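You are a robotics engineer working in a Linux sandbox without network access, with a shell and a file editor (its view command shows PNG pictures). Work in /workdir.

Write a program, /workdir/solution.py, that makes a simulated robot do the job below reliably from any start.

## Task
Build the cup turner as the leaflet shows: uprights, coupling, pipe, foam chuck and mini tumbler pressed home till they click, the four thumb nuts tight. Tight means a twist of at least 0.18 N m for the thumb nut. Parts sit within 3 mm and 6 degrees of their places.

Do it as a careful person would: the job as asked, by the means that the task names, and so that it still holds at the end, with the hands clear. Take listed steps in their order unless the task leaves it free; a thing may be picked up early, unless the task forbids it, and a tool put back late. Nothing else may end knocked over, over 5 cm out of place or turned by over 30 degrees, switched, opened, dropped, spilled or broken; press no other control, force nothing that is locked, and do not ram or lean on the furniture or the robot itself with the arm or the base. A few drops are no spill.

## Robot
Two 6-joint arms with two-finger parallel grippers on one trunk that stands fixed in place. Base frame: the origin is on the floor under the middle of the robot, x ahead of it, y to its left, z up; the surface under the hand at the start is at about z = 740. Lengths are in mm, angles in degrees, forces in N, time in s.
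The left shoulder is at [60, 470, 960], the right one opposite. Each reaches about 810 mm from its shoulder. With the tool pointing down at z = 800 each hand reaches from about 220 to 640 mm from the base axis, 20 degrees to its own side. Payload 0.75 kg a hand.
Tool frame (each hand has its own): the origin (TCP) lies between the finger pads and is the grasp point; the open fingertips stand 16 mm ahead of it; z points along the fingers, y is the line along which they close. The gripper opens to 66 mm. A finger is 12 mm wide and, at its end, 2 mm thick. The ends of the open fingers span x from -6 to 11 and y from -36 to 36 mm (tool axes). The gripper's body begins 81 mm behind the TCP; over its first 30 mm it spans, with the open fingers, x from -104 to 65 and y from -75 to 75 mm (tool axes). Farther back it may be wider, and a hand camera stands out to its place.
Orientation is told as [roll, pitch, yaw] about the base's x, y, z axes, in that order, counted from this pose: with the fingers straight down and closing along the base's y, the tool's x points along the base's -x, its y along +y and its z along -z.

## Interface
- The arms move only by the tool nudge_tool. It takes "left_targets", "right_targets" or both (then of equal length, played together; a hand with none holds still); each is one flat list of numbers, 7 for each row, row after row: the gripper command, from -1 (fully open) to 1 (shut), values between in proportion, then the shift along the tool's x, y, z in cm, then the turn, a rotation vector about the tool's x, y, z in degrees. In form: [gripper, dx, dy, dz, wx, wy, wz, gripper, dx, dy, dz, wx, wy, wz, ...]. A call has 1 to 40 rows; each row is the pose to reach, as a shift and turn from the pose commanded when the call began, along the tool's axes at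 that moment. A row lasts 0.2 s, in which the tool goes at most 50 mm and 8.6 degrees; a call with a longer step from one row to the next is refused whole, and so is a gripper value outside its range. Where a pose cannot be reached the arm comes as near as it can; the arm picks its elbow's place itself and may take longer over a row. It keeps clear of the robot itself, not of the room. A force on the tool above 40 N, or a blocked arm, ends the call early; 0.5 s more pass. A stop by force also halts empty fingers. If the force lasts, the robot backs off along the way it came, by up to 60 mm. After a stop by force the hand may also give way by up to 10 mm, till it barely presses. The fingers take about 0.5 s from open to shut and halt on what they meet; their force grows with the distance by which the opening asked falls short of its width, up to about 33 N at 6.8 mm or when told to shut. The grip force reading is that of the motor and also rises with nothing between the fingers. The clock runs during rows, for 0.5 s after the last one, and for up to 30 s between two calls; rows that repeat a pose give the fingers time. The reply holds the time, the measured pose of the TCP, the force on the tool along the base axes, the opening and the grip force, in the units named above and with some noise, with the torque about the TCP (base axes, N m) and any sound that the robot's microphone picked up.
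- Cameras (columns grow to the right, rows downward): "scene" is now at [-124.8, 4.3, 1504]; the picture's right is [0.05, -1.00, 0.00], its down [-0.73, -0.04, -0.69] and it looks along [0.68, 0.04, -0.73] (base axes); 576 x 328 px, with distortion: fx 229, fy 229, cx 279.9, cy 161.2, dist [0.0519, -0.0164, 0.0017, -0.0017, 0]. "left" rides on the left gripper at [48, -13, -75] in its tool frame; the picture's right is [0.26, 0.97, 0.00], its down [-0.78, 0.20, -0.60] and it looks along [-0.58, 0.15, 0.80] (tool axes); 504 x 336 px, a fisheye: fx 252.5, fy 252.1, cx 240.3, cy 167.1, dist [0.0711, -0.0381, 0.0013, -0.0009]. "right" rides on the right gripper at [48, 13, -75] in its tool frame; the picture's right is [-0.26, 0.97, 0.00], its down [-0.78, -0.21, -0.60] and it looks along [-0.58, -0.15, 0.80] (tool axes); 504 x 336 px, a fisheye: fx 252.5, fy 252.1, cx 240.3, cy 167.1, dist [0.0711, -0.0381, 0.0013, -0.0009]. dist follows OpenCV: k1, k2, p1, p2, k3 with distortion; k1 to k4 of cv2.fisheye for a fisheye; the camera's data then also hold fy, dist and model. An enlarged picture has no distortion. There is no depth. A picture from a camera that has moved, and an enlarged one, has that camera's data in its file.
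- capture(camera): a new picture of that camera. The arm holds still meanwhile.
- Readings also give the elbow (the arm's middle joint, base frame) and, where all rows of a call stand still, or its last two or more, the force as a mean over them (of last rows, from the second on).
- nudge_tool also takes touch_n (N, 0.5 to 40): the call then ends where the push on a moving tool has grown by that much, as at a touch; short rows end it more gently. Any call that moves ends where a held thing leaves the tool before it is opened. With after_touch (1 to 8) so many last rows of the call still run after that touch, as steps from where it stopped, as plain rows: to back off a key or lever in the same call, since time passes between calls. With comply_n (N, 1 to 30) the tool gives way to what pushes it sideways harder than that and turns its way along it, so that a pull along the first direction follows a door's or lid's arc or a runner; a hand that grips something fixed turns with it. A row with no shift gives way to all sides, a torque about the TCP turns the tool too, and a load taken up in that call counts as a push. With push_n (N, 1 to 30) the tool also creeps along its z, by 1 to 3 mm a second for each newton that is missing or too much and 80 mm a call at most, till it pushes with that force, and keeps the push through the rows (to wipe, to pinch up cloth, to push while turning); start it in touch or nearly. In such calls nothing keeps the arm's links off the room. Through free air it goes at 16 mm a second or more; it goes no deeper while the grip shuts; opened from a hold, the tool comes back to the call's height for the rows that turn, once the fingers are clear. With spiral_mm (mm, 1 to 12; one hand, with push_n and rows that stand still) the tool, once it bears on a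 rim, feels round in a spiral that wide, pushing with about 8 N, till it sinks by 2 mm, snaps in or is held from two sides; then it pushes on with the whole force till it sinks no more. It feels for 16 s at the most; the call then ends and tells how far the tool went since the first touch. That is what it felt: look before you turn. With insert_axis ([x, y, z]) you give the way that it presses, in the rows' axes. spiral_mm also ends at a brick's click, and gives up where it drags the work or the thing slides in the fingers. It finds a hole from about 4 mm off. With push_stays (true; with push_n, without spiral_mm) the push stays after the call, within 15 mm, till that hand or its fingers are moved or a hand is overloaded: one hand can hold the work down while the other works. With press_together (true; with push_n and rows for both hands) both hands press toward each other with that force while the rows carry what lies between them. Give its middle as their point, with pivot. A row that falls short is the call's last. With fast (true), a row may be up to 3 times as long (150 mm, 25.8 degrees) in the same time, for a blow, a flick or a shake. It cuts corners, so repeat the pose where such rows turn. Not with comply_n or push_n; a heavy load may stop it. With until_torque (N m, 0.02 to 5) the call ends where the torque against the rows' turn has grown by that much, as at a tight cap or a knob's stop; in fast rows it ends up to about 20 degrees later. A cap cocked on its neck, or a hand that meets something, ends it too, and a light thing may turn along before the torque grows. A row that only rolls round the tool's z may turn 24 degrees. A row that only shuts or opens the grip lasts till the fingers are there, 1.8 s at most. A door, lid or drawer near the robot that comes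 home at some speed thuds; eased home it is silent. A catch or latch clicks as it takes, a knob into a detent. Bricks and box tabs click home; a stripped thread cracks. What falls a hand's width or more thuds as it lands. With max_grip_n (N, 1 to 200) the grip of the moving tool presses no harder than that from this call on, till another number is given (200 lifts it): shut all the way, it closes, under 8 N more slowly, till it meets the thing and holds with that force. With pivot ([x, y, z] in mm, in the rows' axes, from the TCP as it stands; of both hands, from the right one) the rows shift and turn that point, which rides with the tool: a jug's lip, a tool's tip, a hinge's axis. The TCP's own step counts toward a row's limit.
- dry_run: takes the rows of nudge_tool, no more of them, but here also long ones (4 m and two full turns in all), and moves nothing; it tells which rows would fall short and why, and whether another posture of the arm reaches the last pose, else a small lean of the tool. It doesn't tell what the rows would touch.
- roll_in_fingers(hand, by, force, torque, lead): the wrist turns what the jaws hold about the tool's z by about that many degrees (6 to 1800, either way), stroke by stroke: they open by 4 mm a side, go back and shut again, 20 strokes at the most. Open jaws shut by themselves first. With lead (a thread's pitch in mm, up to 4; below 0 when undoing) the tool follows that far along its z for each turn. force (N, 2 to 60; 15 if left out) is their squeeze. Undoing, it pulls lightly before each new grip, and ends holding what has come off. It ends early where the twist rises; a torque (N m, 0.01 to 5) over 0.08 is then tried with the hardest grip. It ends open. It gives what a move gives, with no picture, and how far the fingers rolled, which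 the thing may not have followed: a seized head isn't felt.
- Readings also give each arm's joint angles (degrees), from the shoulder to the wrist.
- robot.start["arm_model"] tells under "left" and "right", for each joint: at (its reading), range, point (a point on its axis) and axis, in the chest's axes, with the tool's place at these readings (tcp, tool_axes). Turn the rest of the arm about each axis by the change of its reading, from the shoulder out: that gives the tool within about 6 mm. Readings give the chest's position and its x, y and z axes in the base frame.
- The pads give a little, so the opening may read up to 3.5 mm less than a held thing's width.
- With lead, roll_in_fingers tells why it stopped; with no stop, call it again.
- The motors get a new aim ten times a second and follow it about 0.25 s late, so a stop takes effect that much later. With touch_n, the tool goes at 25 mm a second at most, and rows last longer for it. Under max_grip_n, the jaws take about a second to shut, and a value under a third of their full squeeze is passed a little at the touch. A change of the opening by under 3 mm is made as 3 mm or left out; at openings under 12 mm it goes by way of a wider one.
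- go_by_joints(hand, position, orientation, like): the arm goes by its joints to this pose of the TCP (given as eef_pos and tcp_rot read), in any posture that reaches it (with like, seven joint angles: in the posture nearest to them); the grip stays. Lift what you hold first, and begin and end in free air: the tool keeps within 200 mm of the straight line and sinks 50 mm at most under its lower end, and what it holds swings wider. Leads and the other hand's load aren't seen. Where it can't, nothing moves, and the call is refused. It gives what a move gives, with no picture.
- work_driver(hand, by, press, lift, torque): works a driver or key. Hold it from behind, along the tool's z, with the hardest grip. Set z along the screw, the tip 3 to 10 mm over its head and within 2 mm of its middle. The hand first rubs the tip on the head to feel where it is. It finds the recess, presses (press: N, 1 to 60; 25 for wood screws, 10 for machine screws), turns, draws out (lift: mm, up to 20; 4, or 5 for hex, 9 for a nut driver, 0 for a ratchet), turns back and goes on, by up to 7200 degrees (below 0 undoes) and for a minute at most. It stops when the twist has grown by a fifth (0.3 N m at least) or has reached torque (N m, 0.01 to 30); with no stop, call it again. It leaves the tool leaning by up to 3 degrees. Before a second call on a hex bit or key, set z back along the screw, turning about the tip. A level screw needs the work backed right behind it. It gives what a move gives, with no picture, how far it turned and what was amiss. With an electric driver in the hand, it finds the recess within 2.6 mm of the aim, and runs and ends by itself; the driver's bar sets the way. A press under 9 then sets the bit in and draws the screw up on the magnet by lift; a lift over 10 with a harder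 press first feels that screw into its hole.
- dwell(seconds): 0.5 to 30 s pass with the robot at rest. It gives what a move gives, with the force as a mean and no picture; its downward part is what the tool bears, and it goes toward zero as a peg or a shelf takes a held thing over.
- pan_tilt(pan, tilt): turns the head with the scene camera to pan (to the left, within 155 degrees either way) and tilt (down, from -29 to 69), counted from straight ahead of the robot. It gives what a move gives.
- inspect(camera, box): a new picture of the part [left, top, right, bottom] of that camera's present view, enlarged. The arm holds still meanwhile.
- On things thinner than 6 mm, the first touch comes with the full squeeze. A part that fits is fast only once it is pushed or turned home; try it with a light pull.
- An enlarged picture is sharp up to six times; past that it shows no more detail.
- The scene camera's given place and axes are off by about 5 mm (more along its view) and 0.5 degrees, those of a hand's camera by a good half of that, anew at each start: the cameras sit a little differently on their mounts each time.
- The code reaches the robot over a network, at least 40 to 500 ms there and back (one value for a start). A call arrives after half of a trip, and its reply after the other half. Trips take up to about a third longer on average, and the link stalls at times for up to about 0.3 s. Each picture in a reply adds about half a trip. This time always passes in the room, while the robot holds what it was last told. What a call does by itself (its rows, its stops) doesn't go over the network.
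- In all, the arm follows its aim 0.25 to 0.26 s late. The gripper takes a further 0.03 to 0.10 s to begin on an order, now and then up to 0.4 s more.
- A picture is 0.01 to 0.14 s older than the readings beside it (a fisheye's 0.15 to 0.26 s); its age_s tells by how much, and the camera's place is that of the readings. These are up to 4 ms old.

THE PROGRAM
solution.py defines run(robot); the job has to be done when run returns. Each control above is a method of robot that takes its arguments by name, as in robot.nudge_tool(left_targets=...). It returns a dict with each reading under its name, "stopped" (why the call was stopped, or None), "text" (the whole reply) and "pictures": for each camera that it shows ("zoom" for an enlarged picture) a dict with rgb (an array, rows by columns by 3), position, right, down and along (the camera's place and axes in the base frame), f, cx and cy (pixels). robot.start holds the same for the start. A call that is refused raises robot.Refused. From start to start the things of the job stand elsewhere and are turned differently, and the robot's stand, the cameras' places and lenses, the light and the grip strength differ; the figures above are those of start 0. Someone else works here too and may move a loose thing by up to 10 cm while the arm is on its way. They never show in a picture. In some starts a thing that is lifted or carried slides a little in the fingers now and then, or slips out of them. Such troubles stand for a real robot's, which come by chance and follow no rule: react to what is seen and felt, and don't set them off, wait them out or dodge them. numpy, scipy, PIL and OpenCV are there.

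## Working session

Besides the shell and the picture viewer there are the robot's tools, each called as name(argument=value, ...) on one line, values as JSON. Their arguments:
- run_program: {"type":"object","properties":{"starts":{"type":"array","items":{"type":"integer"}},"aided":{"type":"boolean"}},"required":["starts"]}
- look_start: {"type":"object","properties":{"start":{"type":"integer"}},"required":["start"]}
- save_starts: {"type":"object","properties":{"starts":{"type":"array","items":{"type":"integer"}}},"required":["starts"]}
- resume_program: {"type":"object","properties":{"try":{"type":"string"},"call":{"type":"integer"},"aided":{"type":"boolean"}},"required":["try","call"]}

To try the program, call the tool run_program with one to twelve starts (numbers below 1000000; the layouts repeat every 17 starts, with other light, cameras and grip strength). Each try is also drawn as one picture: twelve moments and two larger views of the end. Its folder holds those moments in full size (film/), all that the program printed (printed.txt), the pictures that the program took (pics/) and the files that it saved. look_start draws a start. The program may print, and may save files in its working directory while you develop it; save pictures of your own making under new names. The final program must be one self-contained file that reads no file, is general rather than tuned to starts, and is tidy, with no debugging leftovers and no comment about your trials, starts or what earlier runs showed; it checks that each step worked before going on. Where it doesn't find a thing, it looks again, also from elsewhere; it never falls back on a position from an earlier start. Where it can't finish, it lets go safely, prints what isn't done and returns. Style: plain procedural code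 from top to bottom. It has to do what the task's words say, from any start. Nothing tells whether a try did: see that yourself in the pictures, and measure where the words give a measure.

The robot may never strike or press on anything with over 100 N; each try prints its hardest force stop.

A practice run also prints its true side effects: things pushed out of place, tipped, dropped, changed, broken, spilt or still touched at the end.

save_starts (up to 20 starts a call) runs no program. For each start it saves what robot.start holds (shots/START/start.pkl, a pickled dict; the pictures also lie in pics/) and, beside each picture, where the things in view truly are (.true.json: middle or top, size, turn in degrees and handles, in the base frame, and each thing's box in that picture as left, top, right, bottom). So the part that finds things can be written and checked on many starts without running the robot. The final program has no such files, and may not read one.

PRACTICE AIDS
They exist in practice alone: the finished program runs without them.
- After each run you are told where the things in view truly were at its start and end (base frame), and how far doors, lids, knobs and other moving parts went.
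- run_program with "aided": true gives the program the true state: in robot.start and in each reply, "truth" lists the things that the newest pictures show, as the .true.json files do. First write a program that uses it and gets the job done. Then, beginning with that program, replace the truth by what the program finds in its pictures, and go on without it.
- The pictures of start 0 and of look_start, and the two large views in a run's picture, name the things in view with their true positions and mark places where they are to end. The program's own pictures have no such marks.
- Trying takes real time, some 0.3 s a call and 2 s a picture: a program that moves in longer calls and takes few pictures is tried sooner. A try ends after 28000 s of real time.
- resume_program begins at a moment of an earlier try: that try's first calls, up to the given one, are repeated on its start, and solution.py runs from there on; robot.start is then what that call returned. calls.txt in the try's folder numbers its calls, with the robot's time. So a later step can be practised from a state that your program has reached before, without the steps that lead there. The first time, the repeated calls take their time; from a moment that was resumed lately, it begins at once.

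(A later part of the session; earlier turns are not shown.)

```bash
cd /workdir; grep -E "EXP|>>|#" runs/042_start44/log.txt | cut -c1-170
```

```text
[61 174s]   #1 foam chuck right sc 0.72 su 4 [-1.1  0.8  2.4 -0.4  0.1 -0.2] 0.3s
[64 178s]   #2 foam chuck right sc 0.84 su 0 [-0.3 -0.2  1.5  0.3  0.2  0.2] 0.4s
[64 178s] EXP open tcp [ 488.8 -173.7  786. ] F [-1.4 -0.1 -1.2] w 58.1 g 0.1 []
[65 180s]   >> nudge_tool stopped in row 2 (right hand): the held thing left the tool; the commanded pose is now the measured one ['stopped in row 2 (right hand): the hel
[66 181s] EXP set 36 tcp [ 488.3 -172.9  786.1] F [0.  0.1 0.1] w 31.9 g 5.0 []
[67 183s] EXP   wait tcp [ 488.4 -173.   786.1] F [-0.6 -0.2 -0.2] w 36.7 g 3.7 []
[68 184s] EXP   wait tcp [ 488.4 -173.1  786.1] F [0.5 0.3 0.4] w 36.7 g 3.1 []
[69 184s]   #3 foam chuck right sc 0.46 su 1 [-3.4  0.6  1.   0.5 -0.2 -0.1] 0.4s
[69 184s] EXP gripped tcp [ 488.4 -173.1  786.1] F [0.5 0.3 0.4] w 36.7 g 3.1 []
[72 186s]   #4 foam chuck right sc 0.84 su 0 [0.2 1.  1.3 0.3 0.3 0.1] 0.4s
[72 186s] EXP opened tcp [ 488.2 -172.9  786.1] F [ 0.6  0.5 -0.3] w 57.5 g 0.1 []
[75 190s]   #5 foam chuck right sc 0.69 su 1 [-0.2  1.6  0.3  0.1 -0.3  0.3] 0.3s
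[78 194s]   #6 foam chuck right sc 0.87 su 0 [ 0.  -0.4  0.9  0.1  0.1 -0.1] 0.4s
[78 194s] EXP open tcp [ 487.6 -170.4  788.9] F [-1.5 -1.3 -1. ] w 57.5 g 0.0 []
[79 196s]   >> nudge_tool stopped in row 2 (right hand): the held thing left the tool; the commanded pose is now the measured one ['stopped in row 2 (right hand): the hel
[80 196s] EXP set 32 tcp [ 487.6 -169.4  789. ] F [3.2 2.1 3.1] w 30.8 g 9.3 []
[81 197s] EXP   wait tcp [ 487.5 -169.4  789.1] F [3.9 2.6 2.4] w 30.8 g 8.4 []
[82 198s] EXP   wait tcp [ 487.5 -169.4  789.1] F [3.4 2.6 2.1] w 30.8 g 9.0 []
[83 198s]   #7 foam chuck right sc 0.35 su 5 [-4.9  1.6 -3.7 -1.1 -0.2 -0.6] 0.4s
[83 198s] EXP gripped tcp [ 487.5 -169.4  789.1] F [3.4 2.6 2.1] w 30.8 g 9.0 []
[86 202s]   #8 foam chuck right sc 0.86 su 0 [-0.3  0.6  0.8  0.2 -0.8 -0.1] 0.3s
[86 202s] EXP opened tcp [ 487.5 -169.2  789.1] F [-2.2 -1.1  0. ] w 57.8 g 0.0 []
[89 206s]   #9 foam chuck right sc 0.70 su 0 [-0.3  1.1  0.1 -0.  -0.3 -0.1] 0.3s
[93 210s]   #10 foam chuck right sc 0.86 su 0 [ 0.4 -0.6  0.7  0.1 -0.8 -0.1] 0.5s
[93 210s] EXP open tcp [ 487.8 -168.2  788.7] F [-1.7 -2.2 -0.8] w 57.8 g 0.1 []
[94 213s] EXP set 26 tcp [ 488.3 -168.   789.2] F [-2.  -1.3 -0.3] w 28.4 g 13.8 []
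[95 214s] EXP   wait tcp [ 488.4 -167.9  789.4] F [-1.7 -1.3 -0.2] w 28.4 g 13.7 []
[96 215s] EXP   wait tcp [ 488.5 -167.8  789.6] F [-1.5 -1.1  0.1] w 28.4 g 13.6 []
[97 215s]   #11 foam chuck right sc 0.31 su 4 [-6.  -0.6  1.1  0.1  0.7 -0.1] 0.2s
[97 215s] EXP gripped tcp [ 488.5 -167.8  789.6] F [-1.5 -1.1  0.1] w 28.4 g 13.6 []
[100 217s]   #12 foam chuck right sc 0.87 su 0 [ 0.4 -0.2  0.6  0.1 -0.3 -0.1] 0.4s
[100 217s] EXP opened tcp [ 488.5 -167.9  789.6] F [ 2.9  2.  -0.2] w 58.3 g 0.1 []
[103 221s]   #13 foam chuck right sc 0.84 su 2 [-0.1 -0.4  1.4  0.2 -0.3 -0.1] 0.3s
[107 226s]   #14 foam chuck right sc 0.87 su 0 [ 0.2  0.1 -0.8  0.1 -0.4  0.1] 0.4s
[107 226s] EXP open tcp [ 488.  -169.2  790.3] F [ 2.3  2.3 -0.3] w 58.3 g 0.0 []
[108 228s] EXP set 42 tcp [ 488.1 -169.1  790.6] F [-1.3 -0.7 -0.5] w 40.2 g 0.8 []
[109 228s]   #15 foam chuck right sc 0.61 su 1 [-0.6  0.5 -2.2 -0.4 -2.1 -0. ] 0.5s
[109 228s] EXP   seen tcp [ 488.1 -169.1  790.6] F [-1.3 -0.7 -0.5] w 40.2 g 0.8 []
[110 230s] EXP set 39 tcp [ 488.3 -169.   791. ] F [-0.1  0.  -0.7] w 37.8 g 2.6 []
[111 230s]   #16 foam chuck right sc 0.51 su 1 [-1.3  0.6 -2.3 -0.7  1.2 -0.2] 0.4s
[111 230s] EXP   seen tcp [ 488.3 -169.   791. ] F [-0.1  0.  -0.7] w 37.8 g 2.6 []
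[112 232s] EXP set 36 tcp [ 488.3 -169.   791.2] F [ 0.5  0.2 -0.3] w 36.7 g 2.8 []
[113 232s]   #17 foam chuck right sc 0.48 su 1 [-2.4  0.2 -1.1 -0.7 -1.6 -0.2] 0.4s
[113 232s] EXP   seen tcp [ 488.3 -169.   791.2] F [ 0.5  0.2 -0.3] w 36.7 g 2.8 []
[114 233s]   >> nudge_tool stopped in row 2 (right hand): the held thing left the tool; the commanded pose is now the measured one ['stopped in row 2 (right hand): the he
[115 234s] EXP set 33 tcp [ 488.6 -168.8  791.1] F [2.7 1.9 4.3] w 32.1 g 7.6 []
[116 234s]   #18 foam chuck right sc 0.41 su 2 [-4.   0.3 -2.2 -0.5 -0.1 -0.1] 0.4s
[116 234s] EXP   seen tcp [ 488.6 -168.8  791.1] F [2.7 1.9 4.3] w 32.1 g 7.6 []
[117 236s] EXP set 30 tcp [ 488.6 -168.7  791.2] F [0.6 0.4 2.3] w 31.3 g 7.7 []
[118 236s]   #19 foam chuck right sc 0.42 su 3 [-4.1  0.6 -2.4 -0.9 -1.3 -0.1] 0.5s
[118 236s] EXP   seen tcp [ 488.6 -168.7  791.2] F [0.6 0.4 2.3] w 31.3 g 7.7 []
[119 239s]   >> nudge_tool stopped in row 2 (right hand): the held thing left the tool; the commanded pose is now the measured one ['stopped in row 2 (right hand): the he
[120 240s] EXP set 27 tcp [ 488.5 -168.6  791.6] F [3.  1.9 0.2] w 28.9 g 11.6 []
[121 240s]   #20 foam chuck right sc 0.32 su 4 [-5.8  0.2 -0.4 -0.9  0.9  0.1] 0.4s
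[121 240s] EXP   seen tcp [ 488.5 -168.6  791.6] F [3.  1.9 0.2] w 28.9 g 11.6 []
[122 242s] EXP set 24 tcp [ 487.8 -169.2  791.7] F [0.5 0.4 0.1] w 26.7 g 19.7 []
[123 242s]   #21 foam chuck right sc 0.29 su 7 [-7.8 -0.8  0.6 -1.1  0.5  0.1] 0.4s
[123 242s] EXP   seen tcp [ 487.8 -169.2  791.7] F [0.5 0.4 0.1] w 26.7 g 19.7 []
[124 243s] EXP set 20 tcp [ 488.1 -169.1  791.5] F [2.8 2.2 0.2] w 25.1 g 27.5 []
[125 243s]   #22 foam chuck right sc 0.28 su 8 [-8.3 -0.9  1.  -1.5  0.5 -0. ] 0.3s
[125 243s] EXP   seen tcp [ 488.1 -169.1  791.5] F [2.8 2.2 0.2] w 25.1 g 27.5 []
[126 245s] EXP set 15 tcp [ 488.  -169.2  791.4] F [2.2 1.9 0.2] w 25.1 g 27.9 []
[127 245s]   #23 foam chuck right sc 0.28 su 8 [-8.3 -1.2  0.6  0.6  0.3  0.6] 0.4s
[127 245s] EXP   seen tcp [ 488.  -169.2  791.4] F [2.2 1.9 0.2] w 25.1 g 27.9 []
[128 246s] EXP set 0 tcp [ 488.  -169.3  791.4] F [2.3 1.6 0.7] w 25.1 g 27.7 []
[129 246s]   #24 foam chuck right sc 0.28 su 8 [-8.2 -1.   0.4 -1.2  0.8  0.1] 0.4s
[129 246s] EXP   seen tcp [ 488.  -169.3  791.4] F [2.3 1.6 0.7] w 25.1 g 27.7 []
[130 246s]   #25 foam chuck right sc 0.28 su 8 [-8.2 -1.   0.4 -1.3  0.8  0. ] 0.4s
[130 246s] EXP gripped tcp [ 488.  -169.3  791.4] F [2.3 1.6 0.7] w 25.1 g 27.7 []
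[133 249s]   #26 foam chuck right sc 0.87 su 0 [ 0.5 -0.2 -0.5 -0.   0.8  0. ] 0.4s
[133 249s] EXP opened tcp [ 487.7 -169.1  791.6] F [-1.9 -1.1 -0.5] w 58.1 g 0.0 []
```

```bash
cd /workdir && awk '/=== SEAT 16/,/=== SEAT 18/' runs/041_start44/log.txt | grep -E "SEAT|PLAN|PRINT|station|search|set_aside|shut" | cut -c1-170; awk '/surveyed/,/SAVED 0/' runs/041_start44/log.txt | cut -c1-100; awk '/=== SEAT 0/,/=== SEAT 2/' runs/041_start49/log.txt | cut -c1-170 | sed -n 8,75p
```

```text
[586 1132s] === SEAT 16 thumb nut
[586 1132s] station [319.3  60.8 739.8] base [319.3  60.8 739.8] -91
[586 1132s] PRINT Setback: no grip on the thumb nut leads to its place.
[589 1158s] station [318.   40.  739.8] base [319.3  60.8 739.8] -91
[594 1170s]   shut tcp [319.7 186.  885.4] F [ 1.8 -2.2 -0.3] M [-0.01, 0.09, -0.02] w 30.8 g 33.2
[600 1177s] station [318.   40.  739.8] base [317.8  44.8 739.8] -90
[600 1177s] PLAN thumb nut right w 27  here tcp [ 295.5 -371.7  765.2] z [-0.11, 0.09, -0.99] x [-0.99, -0.1, 0.1] 2.3s
[603 1189s]   #282 search thumb nut right sc 0.67 su 0 ov 0.16 [ 291.8 -370.1  749.4] up [0.0, -0.19, 0.98] 8.4s
[606 1203s]   shut tcp [ 294.8 -371.5  765.8] F [-1.3 -0.3 -0.3] M [0.03, -0.08, -0.01] w 25.9 g 32.7
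[607 1205s] PLAN thumb nut right w 27  stop tcp [ 269.  -105.7  785.4] z [-0.22, 0.13, -0.97] x [-0.84, 0.48, 0.26] 2.3s
[616 1220s] PLAN thumb nut right w 27  here tcp [ 264.6 -109.8  785.1] z [-0.0, 0.71, -0.7] x [0.01, -0.7, -0.71] 2.6s
[623 1236s]   shut tcp [ 265.2 -106.6  785.8] F [-0.1 -0.6 -0. ] M [0.0, 0.01, 0.05] w 25.9 g 33.0
[624 1238s] PLAN thumb nut right w 27  stop tcp [447.1  69.8 763. ] z [0.0, 0.71, -0.71] x [0.0, -0.71, -0.71] 2.7s
[630 1253s] PLAN thumb nut left w 27 firm here tcp [447.3  76.6 758.8] z [0.0, 0.01, -1.0] x [-0.87, 0.5, -0.0] 0.5s
[640 1272s]   shut tcp [449.3  74.7 758.8] F [ 5.1 -5.1  1.2] M [0.08, 0.12, 0.03] w 25.9 g 33.1
[641 1274s] PLAN thumb nut left w 27 firm seat tcp [358.4  52.3 891.1] z [0.0, -0.0, -1.0] x [-0.86, 0.5, -0.0] 0.6s
[678 1362s] === SEAT 17 thumb nut
[678 1362s] station [319.   44.4 739.8] base [319.   44.4 739.8] -92
[678 1362s] PRINT Setback: no grip on the thumb nut leads to its place.
[681 1387s] station [318.   70.  739.8] base [319.   44.4 739.8] -92
[689 1403s]   shut tcp [319.3 168.4 885.9] F [-1.4  1.9 -1.1] M [-0.05, 0.0, 0.0] w 30.8 g 33.9
[695 1410s] station [316.6  66.4 739.8] base [316.6  66.4 739.8] -90
[695 1410s] PLAN thumb nut right w 31  here tcp [ 286.3 -180.9  765.2] z [0.08, 0.11, -0.99] x [-0.58, -0.8, -0.13] 14.5s
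[698 1435s]   #299 search thumb nut right sc 0.66 su 0 ov 0.81 [ 286.4 -178.8  753.3] up [-0.0, 1.0, -0.0] 9.3s
[702 1451s]   shut tcp [ 285.5 -179.   766.1] F [-0.1 -0.4 -0.1] M [0.09, -0.06, -0.01] w 30.0 g 33.0
[703 1452s] PLAN thumb nut right w 31  stop tcp [ 291.1 -385.2  762.4] z [-0.0, -0.59, -0.8] x [0.0, -0.8, 0.59] 14.4s
[711 1479s] PLAN thumb nut right w 27  here tcp [ 293.4 -403.5  763.8] z [0.0, 0.81, -0.59] x [-0.49, -0.51, -0.7] 4.7s
[713 1489s]   #302 search thumb nut right sc 0.69 su 1 ov 0.66 [ 293.3 -379.6  749.1] up [-0.0, -0.0, 1.0] 6.3s
[713 1489s] PLAN thumb nut right w 27  here tcp [ 292.  -376.8  766. ] z [0.0, -0.0, -1.0] x [0.43, -0.9, 0.0] 3.0s
[719 1509s]   shut tcp [ 291.3 -377.8  765.5] F [ 0.3  0.4 -0.2] M [0.08, -0.15, -0.03] w 25.9 g 33.1
[720 1510s] PLAN thumb nut right w 27  stop tcp [265.6 -39.9 787.6] z [-0.0, -0.0, -1.0] x [-0.87, -0.5, 0.0] 3.4s
[727 1526s] PLAN thumb nut left w 27 firm here tcp [263.2 -41.  780.8] z [-0.0, -0.0, -1.0] x [-0.86, -0.5, 0.0] 0.6s
[735 1541s]   shut tcp [262.5 -39.5 781.2] F [-1.1  2.8 -0.1] M [-0.08, -0.08, -0.01] w 25.9 g 32.7
[736 1543s] PLAN thumb nut left w 27 firm seat tcp [276.4  74.4 890.9] z [0.0, 0.0, -1.0] x [-0.87, -0.5, -0.0] 0.8s
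[771 1634s] === SEAT 18 foam chuck
[59 97s] surveyed 
     base [469.  57. 753.] up [0. 0. 1.] 
     leaflet [831.  45. 868.] up [0. 0. 1.] 
     left tray [448. 410. 753.] up [0. 0. 1.] 
     right tray [ 450. -249.  753.] up [0. 0. 1.] 
     motor upright [597. 492. 824.] up [ 0. -0.  1.] 
     pipe upright [538. 418. 816.] up [-0.  0.  1.] 
     motor [537. 340. 777.] up [-1.  0. -0.] 
     coupling [417. 341. 770.] up [-1. -0.  0.] 
     motor clamp [434. 498. 766.] up [-0. -0.  1.] 
     pipe clamp [418. 418. 760.] up [-0.  0.  1.] 
     washer [325. 491. 760.] up [-0.  0.  1.] 
     washer [326. 437. 760.] up [0. 0. 1.] 
     washer [325. 383. 760.] up [-0.  0.  1.] 
     washer [325. 328. 760.] up [-0.  0.  1.] 
     drip pan [ 400. -200.  758.] up [-0.  0.  1.] 
     foam chuck [ 489. -177.  775.] up [-1. -0. -0.] 
     tumbler [ 488. -296.  780.] up [-1.  0.  0.] 
     pipe [ 566. -247.  772.] up [-1.  0. -0.] 
     cord peg [ 400. -306.  786.] up [-0.  0.  1.] 
     cord peg [ 400. -342.  786.] up [-0.  0.  1.] 
     thumb nut [ 362. -291.  756.] up [-0.  0.  1.] 
     thumb nut [ 352. -363.  756.] up [-0.  0.  1.] 
     thumb nut [ 288. -179.  752.] up [-0.  -1.  -0.1] 
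     thumb nut [ 292. -370.  749.] up [0.2 0.1 1. ]
[59 97s] SAVED 0 real 276 cpu 96 {'real_nudge_tool': 66, 'n_nudge_tool': 14, 'real_pan_tilt': 1, 'n_
[64 173s] station [303.7  90.9 738.8] base [303.7  90.9 738.8] -90
[64 173s] PLAN cord peg right w 8 firm here tcp [ 429.1 -309.3  817.6] z [0.51, -0.49, -0.71] x [-0.51, 0.49, -0.71] 1.2s
[67 184s]   #68 cord peg right sc 0.77 su 3 [ 0.2 -1.3  1.8 -0.4  0.1  0.1] TRUE ([427.0, -312.0, 786.0], 91.0, 0) [ 431.8 -313.   786.7] 0.2s
[68 187s]   settle 1 [ 0.1  1.2  0.4  0.2 -0.1 -0. ]
[70 190s]   settle 1 [ 0.  -0.3 -0.1 -0.1 -0.1 -0. ]
[71 192s]   shut tcp [ 429.2 -310.6  819.3] F [-0.4 -0.8  0.1] M [0.03, -0.02, 0.02] w 6.6 g 29.2
[72 194s] PLAN cord peg right w 8 firm seat tcp [349.1 154.2 813.9] z [0.5, 0.5, -0.71] x [-0.5, -0.5, -0.71] 1.5s
[74 200s]   #69 base+ right sc 0.88 su 3 [-0.7 -0.1  1.8  0.1 -0.4  0.1] 0.3s
[74 200s]   #70 cord peg right sc 0.78 su 1 [-0.1 -0.1 -0.1 -0.3  1.  -0. ] TRUE ([345.0, 154.0, 809.0], -180.0, 1) [349.7 155.4 809.9] 0.2s
[74 200s]   held seen True [-0.9  2.2  0.9 31.8  1.2 31.9]
[75 202s]   settle 1 [-0.2  0.3 -1.2 -0.1 -0.1 -0. ]
[76 202s]   #71 base+ right sc 0.81 su 3 [ 1.4 -0.   2.   0.1 -0.3  0. ] 0.3s
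[76 202s]   #72 cord peg right sc 0.73 su 0 [-0.  -0.   0.2 -0.6  0.6 -0. ] TRUE ([344.0, 155.0, 798.0], -180.0, 2) [350.  156.9 799.6] 0.2s
[76 202s]   held seen True [-1.4  2.2  1.  32.1  2.  31.6]
[77 205s]   settle 1 [ 0.1 -0.   0.1 -0.6 -0.2 -0.1]
[78 205s]   #73 base+ right sc 0.86 su 2 [-0.7  0.   1.8  0.2 -0.3  0. ] 0.4s
[78 205s]   #74 cord peg right sc 0.73 su 1 [ 0.5  0.4  0.7  0.7 -0.8  0. ] TRUE ([347.0, 155.0, 799.0], -180.0, 3) [352.3 157.3 801.5] 0.2s
[78 205s]   held seen True [-2.   2.2  0.6 31.8  1.  31.8]
[79 208s]   settle 1 [ 0.4  0.4  0.1  0.  -0.3 -0.4]
[80 208s]   #75 base+ right sc 0.84 su 3 [-0.3 -0.2  2.1  0.2 -0.3  0.1] 0.4s
[80 208s]   #76 cord peg right sc 0.75 su 1 [ 0.2  0.1  0.2  0.8 -1.1  0. ] TRUE ([346.0, 155.0, 798.0], 180.0, 2) [351.6 157.  800.9] 0.3s
[80 208s]   held seen True [-1.7  2.3  0.1 31.6 -0.3 32.1]
[85 216s]   settle 5 [-0.1 -0.5 -0.7  0.6 -0.7 -0.6]
[86 218s]   push n2 f0 miss [0.  1.1 3.4 0.2 0.  0.2] tcp [348.  154.7 830.2] F [-3.7 -8.3  4.5]
[87 219s]   push n2 f0 miss [ 0.4  2.1  4.9  0.2 -0.6  0.5] tcp [347.6 155.8 830. ] F [ 0.  -1.3  7.4]
[88 223s]   push n13 f4 miss [ 0.5 -0.6  0.8 -0.1 -0.3  0. ] tcp [348.1 153.4 829.8] F [-3.5 -8.7  5.7]
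[89 224s]   push n1 f4 miss [ 1.3  0.7  2.5  0.1 -0.2  0.1] tcp [348.9 154.5 829.8] F [-1.2 -5.7  8.5]
[90 228s]   push n13 f8 miss [ 0.7 -0.3  0.4 -0.1 -0.1  0.1] tcp [348.6 153.8 829.2] F [-3.7 -8.3  8.8]
[91 229s]   push n1 f8 miss [ 1.3  0.1  2.5  0.1 -0.3 -0.1] tcp [348.9 154.  829.2] F [ 1.2  0.8 11.5]
[92 233s]   push n13 f12 miss [ 0.4 -0.9 -0.6 -0.2 -0.   0.1] tcp [348.3 153.3 827.6] F [-3.1 -7.9 11.7]
[93 234s]   work_in left 13.0 tcp [349.2 153.2 828.2] F [ 1.6  4.3 -0.4] M [-0.08, 0.05, -0.03] w 6.6 g 29.9
[94 236s]   back_out tcp [347.6 153.9 834.2] F [ 1.9  3.1 -0.8] M [0.04, -0.02, -0.03] w 6.6 g 29.4
[94 236s] PRINT Setback: the cord peg did not go in.
[96 238s] PLAN cord peg right w 8 firm seat tcp [350.6 152.7 815.5] z [0.0, 0.7, -0.71] x [0.01, -0.71, -0.7] 1.6s
[98 244s]   #77 base+ right sc 0.89 su 3 [ 0.7  1.5  0.2  0.5 -0.2 -0.1] 0.6s
[98 244s]   #78 cord peg right sc 0.77 su 6 [-0.  -1.9  1.3 -4.3 -0.1 -0.1] TRUE ([346.0, 152.0, 815.0], -133.0, 2) [349.9 154.8 816.1] 0.3s
[98 244s]   held seen True [-3.1  2.3 -0.5 32.9  3.8 30.9]
[101 250s]   settle 2 [-0.1 -0.4  0.8  0.1 -0.1  0.2]
[102 250s]   #79 base+ right sc 0.86 su 2 [-0.1 -0.4  0.4  0.5 -0.2 -0.1] 0.6s
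[102 250s]   #80 cord peg right sc 0.72 su 1 [ 0.1  0.8 -0.   1.3 -0.1  0. ] TRUE ([348.0, 155.0, 799.0], -133.0, 3) [351.8 158.  800.1] 0.3s
[102 250s]   held seen True [-3.   2.3 -0.4 32.6  2.5 31.2]
[106 258s]   settle 4 [-0.6 -0.2 -0.2  0.8 -0.1  0. ]
[107 258s]   #81 base+ right sc 0.88 su 2 [-0.1 -0.1  0.6  0.4 -0.2 -0. ] 0.6s
[107 258s]   #82 cord peg right sc 0.70 su 0 [ 0.   0.2  0.   0.7 -0.   0. ] TRUE ([347.0, 153.0, 798.0], -133.0, 2) [351.2 156.9 799.2] 0.3s
[107 258s]   held seen True [-2.8  2.3 -0.6 32.4  1.8 31.3]
[108 261s]   push n3 f0 miss [ 0.2  1.5  2.1  0.3 -0.1 -0. ] tcp [351.7 154.3 826.6] F [-4.1 -6.3  2.8]
[109 262s]   push n2 f0 miss [ 0.1  1.4 -0.1  0.4  0.1 -0.2] tcp [351.8 154.2 821.4] F [1.9 3.7 1.6]
[110 264s]   push n2 f0 miss [-0.2  0.3  0.6 -0.2  0.1  0.2] tcp [351.6 153.8 817. ] F [-4.5 -7.7  1.7]
[111 265s]   push n2 f0 miss [ 0.3  0.4  1.  -0.1  0.3 -0.3] tcp [352.3 153.8 813. ] F [1.3 1.9 3. ]
[112 267s]   push n2 f0 miss [ 0.7  1.   3.2  0.1  0.1 -0.2] tcp [352.5 154.2 813. ] F [ 0.6 -1.1  5.2]
[113 268s]   push n1 f4 miss [ 0.6  2.1  2.5  0.6  0.2 -0.4] tcp [352.5 154.7 812.9] F [3.6 5.3 9.8]
[114 269s]   push n1 f8 miss [0.4 1.2 2.3 0.2 0.2 0. ] tcp [352.3 154.3 812.8] F [-4.  -3.7  9.8]
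[115 270s]   work_in left 0.8 tcp [352.2 154.5 813. ] F [-1.9 -2.  -0.3] M [0.02, -0.04, -0.01] w 6.6 g 28.5
[118 274s]   #83 base+ right sc 0.79 su 1 [-0.2 -0.1  0.7  0.4 -0.2 -0.1] 0.8s
[118 274s]   #84 cord peg right sc 0.68 su 2 [ 0.1  0.8  1.  -0.6  0.1  0.3] TRUE ([348.0, 157.0, 781.0], -134.0, 0) [351.9 158.4 782.7] 0.3s
[118 274s]   look_in_seat True 0.68 [ 0.3  0.3  0.  -0.3  0.5  0.3]
[118 274s] SAVED 1 real 383 cpu 76 {'real_nudge_tool': 197, 'n_nudge_tool': 71, 'real_pan_tilt': 1, 'n_pan_tilt': 1, 'real_capture': 1, 'n_capture': 1, 'real_inspect': 87
[118 274s] === SEAT 1 cord peg
[118 274s] station [304.3  92.2 738.8] base [304.3  92.2 738.8] -90
[118 274s] PLAN cord peg right w 8 firm here tcp [ 432.9 -349.1  818.3] z [-0.14, 0.48, -0.87] x [0.24, -0.83, -0.5] 1.3s
[120 282s]   #85 cord peg right sc 0.76 su 2 [-1.6  2.7  1.1  0.3 -0.3 -0. ] TRUE ([427.0, -348.0, 786.0], 91.0, 0) [ 430.9 -344.9  786. ] 0.3s
[121 285s]   settle 1 [ 0.1 -0.1  1.3  0.1 -0.1  0. ]
[122 287s]   settle 0 [-0.6 -0.3 -0.4 -0.2  0.1  0.1]
[123 288s]   shut tcp [ 431.1 -346.8  819.5] F [ 2.2  0.4 -0. ] M [0.03, 0.08, 0.09] w 6.6 g 28.7
[124 290s] PLAN cord peg right w 8 firm seat tcp [256.  156.  814.3] z [-0.0, 0.5, -0.87] x [0.0, -0.87, -0.5] 1.4s
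[126 296s]   #86 base+ right sc 0.82 su 2 [ 0.2 -0.3  0.8  0.5 -0.1  0. ] 0.8s
[126 296s]   #87 cord peg right sc 0.72 su 2 [ 0.4 -0.5 -0.  -1.7 -0.4  0. ] TRUE ([252.0, 155.0, 814.0], 74.0, 0) [256.  157.4 814.8] 0.2s
[126 296s]   held seen True [  -3.1   -0.5    1.4  -84.5    0.8 -141.8]
```

```bash
cd /workdir; wc -l src/*.py; cat src/j_handle.py
```

```text
   112 src/a_head.py
   155 src/b_solids.py
   125 src/c_parts.py
   140 src/d_vision.py
   223 src/e_arms.py
   150 src/f_paths.py
   270 src/g_look.py
   166 src/h_survey.py
   205 src/i_grips.py
   212 src/j_handle.py
   118 src/k_base.py
   286 src/l_fit.py
   107 src/m_run.py
  2269 total


# ---------------------------------------------------------------- handling things

SOFT_GRIPS = {"foam chuck": 36.0}       # the opening to ask for, where the full squeeze would flatten a thing


def level(T):
    return shift(*T[:2, 3], world["table"]) @ turn(Z, heading(T))


def missed(thing, how="is not where it was"):
    thing["misses"].append(middle_of(thing))
    return Lost(f"the {thing['kind']} {how}", thing)


def fit_base(view, doubt=2.0):
    """The pose of the base, with all that is on it, as a view shows it. Where it was found again, a poorer fit will do."""
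    base, fits = the("base"), []
    for spread in (doubt, 4 * doubt):
        fits.append(fit_near([aimed_at(view, base, *mounted())], model_of(base), level(base["pose"]),
                             doubt_of((spread, spread, 1.5), (0.4, 0.4, spread / 2.5))))
        if fits[-1]["score"] > 0.42:
            break
    best = fits[-1] if merit(fits[-1]) > merit(fits[0]) + 0.06 else fits[0]
    if best["score"] < (0.25 if misses_near(base, middle_of(base)) or best["surprise"] < 4 and best is fits[0] else 0.4):
        raise missed(base)
    return best["pose"]


def look_at(hand, thing):
    """Tells from the hand's camera how a loose thing lies."""
    model, middle = MODELS[thing["kind"]], middle_of(thing)
    if thing["kind"] == "base":
        put(thing, fit_base(snap(hand, around(apply(tool_pose(hand), (STANDOFF + 25) * Z), 100)), 3))
        return
    reach = 8 + reach_of(thing["doubt"])
    view = snap(hand, outline_of(model, thing["pose"], reach))
    fit = fit_near([aimed_at(view, thing)], model, thing["pose"], thing["doubt"] + doubt_of((2.5, 2.5, 1.0), 1))
    if "stopover" not in thing and (fit["score"] < 0.45 or not thing["sure"]):
        fit = search(view, thing, middle, reach + 2, dict(fit, surprise=fit["surprise"] - 12 * thing["sure"]))
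    if fit["score"] < (0.24 if misses_near(thing, middle) or "stopover" in thing else 0.33):
        raise missed(thing)
    thing.update(pose=fit["pose"], doubt=fit["doubt"], sure=True)


def held_outline(hand):
    """Points that bound the held thing, with room for a swing about the pads."""
    thing = arms[hand]["held"]
    return outline_of(MODELS[thing["kind"]], thing["pose"], 6 + 0.3 * norm(middle_of(thing) - apply(tool_pose(hand), TIP)))


def fit_held(hand, views):
    """Tells how the held thing sits in the fingers, and whether it was seen there at all.
    It is taken to have slid or swung only if that explains the views much better."""
    thing, tool, best = arms[hand]["held"], tool_pose(hand), dict(score=0.2)
    model, pads, views = MODELS[thing["kind"]], apply(tool, TIP - 4 * Z), [aimed_at(view, thing) for view in views]
    stages = [(0, 1, 0, 1), (0, 4, 0.1, 0.6), (0, 9, 0.15, 0.4)] + [(s * angle, 4, 0.15, 0.36) for angle in (25, 50, 75) for s in SIDES]
    for angle, slip, gain, enough in stages:
        if best["score"] < enough:
            guess = turn(tool[:3, 1], angle, pads) @ thing["pose"]
            swing = np.r_[np.radians(np.cross(tool[:3, 1], apply(guess, model["middle"]) - pads)), tool[:3, 1]]
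            fit = fit_near(views, model, guess, doubt_of((1.2 * slip, 0.3, 1.2 * slip), (0.8, 0.3, 0.8), tool) + np.outer(swing, swing) * (2 * slip) ** 2)
            best = fit if fit["score"] > best["score"] + gain else best
    if "pose" in best:
        thing.update({"pose": best["pose"], "in hand": inverse(tool) @ best["pose"]})
    return best["score"] > 0.3


def has_slid(thing, taken):
    return norm(step_between(taken, thing["in hand"], MODELS[thing["kind"]]["middle"]) * [1, 1, 1, 0.6, 0.6, 0.6]) > 5


def holds(hand, kind, grip):
    """Whether the shut fingers stand as far apart as the grip should keep them."""
    return grip["width"] / 2 < arms[hand]["opening"] < grip["width"] + 4 and arms[hand]["squeeze"] > 1.2


def check_hold(hand):
    thing = arms[hand]["held"]
    if not holds(hand, thing["kind"], thing["grip"]):
        arms[hand]["held"] = None
        thing.pop("stopover", None)
        raise Lost(f"the {thing['kind']} slipped out", thing)


def withdraw(hand):
    glide(hand, tool_pose(hand) @ shift(0, 0, -STANDOFF), 80)


def let_go(hand):
    """Opens the fingers a little and draws them back."""
    arms[hand]["held"] = None
    set_opening(hand, max(arms[hand]["gripped"], arms[hand]["opening"]) + 10)
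    withdraw(hand)


def take(hand, thing, grip, tool, way_out):
    """Looks at a thing from just before a grip and takes it. Where it lies other than thought, it is only looked at."""
    G = inverse(thing["pose"]) @ tool
    arms[hand]["grip"] = 1 - open_width(grip) / 33
    travel(hand, tool @ shift(0, 0, -STANDOFF))
    look_at(hand, thing)
    tools = thing["pose"] @ symmetries(thing["kind"]) @ G
    steps = np.array([step_between(tool, T, np.zeros(3)) for T in tools])
    best = np.argmin(norm(steps))
    if norm(steps[best, :3]) > 12 or norm(steps[best, 3:]) > 14:
        return
    tool = tools[best]
    try:
        settle(hand, tool @ shift(0, 0, -18), TIP, tool[:3, 2], 1.5, 3)
        glide(hand, tool, 50)
        settle(hand, tool, TIP, tool[:3, 2], 1.0, 1.0)
    except Setback as setback:
        thing["failed"].append(tool)
        raise missed(thing, f"was not reached, as {setback}") from setback
    miss = to_vector(inverse(tool_pose(hand)) @ tool)
    set_opening(hand, SOFT_GRIPS.get(thing["kind"], 0))
    if not holds(hand, thing["kind"], grip):
        thing["failed"].append(tool)
        set_opening(hand, open_width(grip))
        glide(hand, tool @ shift(0, 0, -STANDOFF))
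        raise missed(thing, "was missed by the fingers")
    thing.update({"grip": grip, "in hand": from_vector(miss * [1, 0, 1, 0, 1, 0]) @ inverse(tool) @ thing["pose"]})
    arms[hand].update(held=thing, gripped=grip["width"])
    thing.pop("seat", None)
    if thing.pop("stopover", None):
        let_go(other(hand))
    elif way_out.any():
        glide(hand, shift(way_out) @ tool_pose(hand), 50)
        check_hold(hand)
    thing.pop("way out", None)
    if "swings" in grip:
        follow(hand, through([joints(hand), raised(hand, joints(hand), tool[2, 3] + 110)]), 50)
        check_hold(hand)
        fit_held(hand, [snap(hand, held_outline(hand))])


def set_down(hand, place, tool):
    """Brings the held thing to a stopover: holds it out for the other hand, or stands it on the ground.
    If it has slid on the way, it stays in the hand."""
    thing = arms[hand]["held"]
    kind, taken = thing["kind"], thing["in hand"]
    travel(hand, shift(place["way out"]) @ tool)
    check_hold(hand)
    seen = fit_held(hand, [snap(hand, held_outline(hand))])
    if "divide" in place:
        thing.update(stopover=dict(place, pose=thing["pose"]), doubt=doubt_of(2, 1))
    elif not has_slid(thing, taken):
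        tool = tool @ taken @ inverse(thing["in hand"])
        settle(hand, shift(4 * Z) @ tool, apply(thing["in hand"], MODELS[kind]["middle"]), Z, 1.5, 1.2)
        glide(hand, shift(-Z) @ tool, 20, False)
        let_go(hand)
        thing.update(pose=let_down(kind, thing["pose"], -Z), doubt=doubt_of((1.5, 1.5, 0.5), 3), sure=seen)


def put_away(hand):
    """Sets down what a hand holds, wherever there is room for it."""
    thing = arms[hand]["held"]
    if not thing:
        return
    for place in itertools.chain.from_iterable(stopovers(thing)):
        (cost,), (tool,) = grip_costs(hand, thing, [present_grip(thing)], place)
        if np.isfinite(cost) and "divide" not in place:
            thing.pop("stopover", None)
            set_down(hand, place, tool)
            if not arms[hand]["held"]:
                return
    raise Setback(f"there is no place to put the {thing['kind']}")


def in_the_way(thing):
    """The loose part that keeps the hands from a thing, if there is one."""
    if any(arm["held"] for arm in arms.values()) or easiest_grip(thing):
        return None
    for part in standing_things(thing, the("base"), *mounted()):
        if part["kind"] in GRIPS and easiest_grip(part):
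            place, part["pose"] = part["pose"], None
            freed, part["pose"] = easiest_grip(thing), place
            if freed:
                return part
    return None


def set_aside(part):
    hand, grip, tool = easiest_grip(part)
    make_room(hand)
    take(hand, part, grip, tool, 25 * Z)
    put_away(hand)


def bring(thing, seat):
    """Gets a thing into a hand with a grip that fits its seat; gives the hand and its pose at the seat."""
    for _ in range(14):
        if part := in_the_way(thing):
            set_aside(part)
            continue
        hand, grip, place, tool = plan(thing, seat)
        if "stopover" not in thing:
            make_room(hand)
        if place is seat:
            return hand, tool
        if arms[hand]["held"] is thing:
            set_down(hand, place, tool)
        else:
            take(hand, thing, grip, tool, place["way out"])
    raise Setback(f"the {thing['kind']} could not be brought to its place")


def make_room(hand):
    if not arms[other(hand)]["held"]:
        park(other(hand))
```

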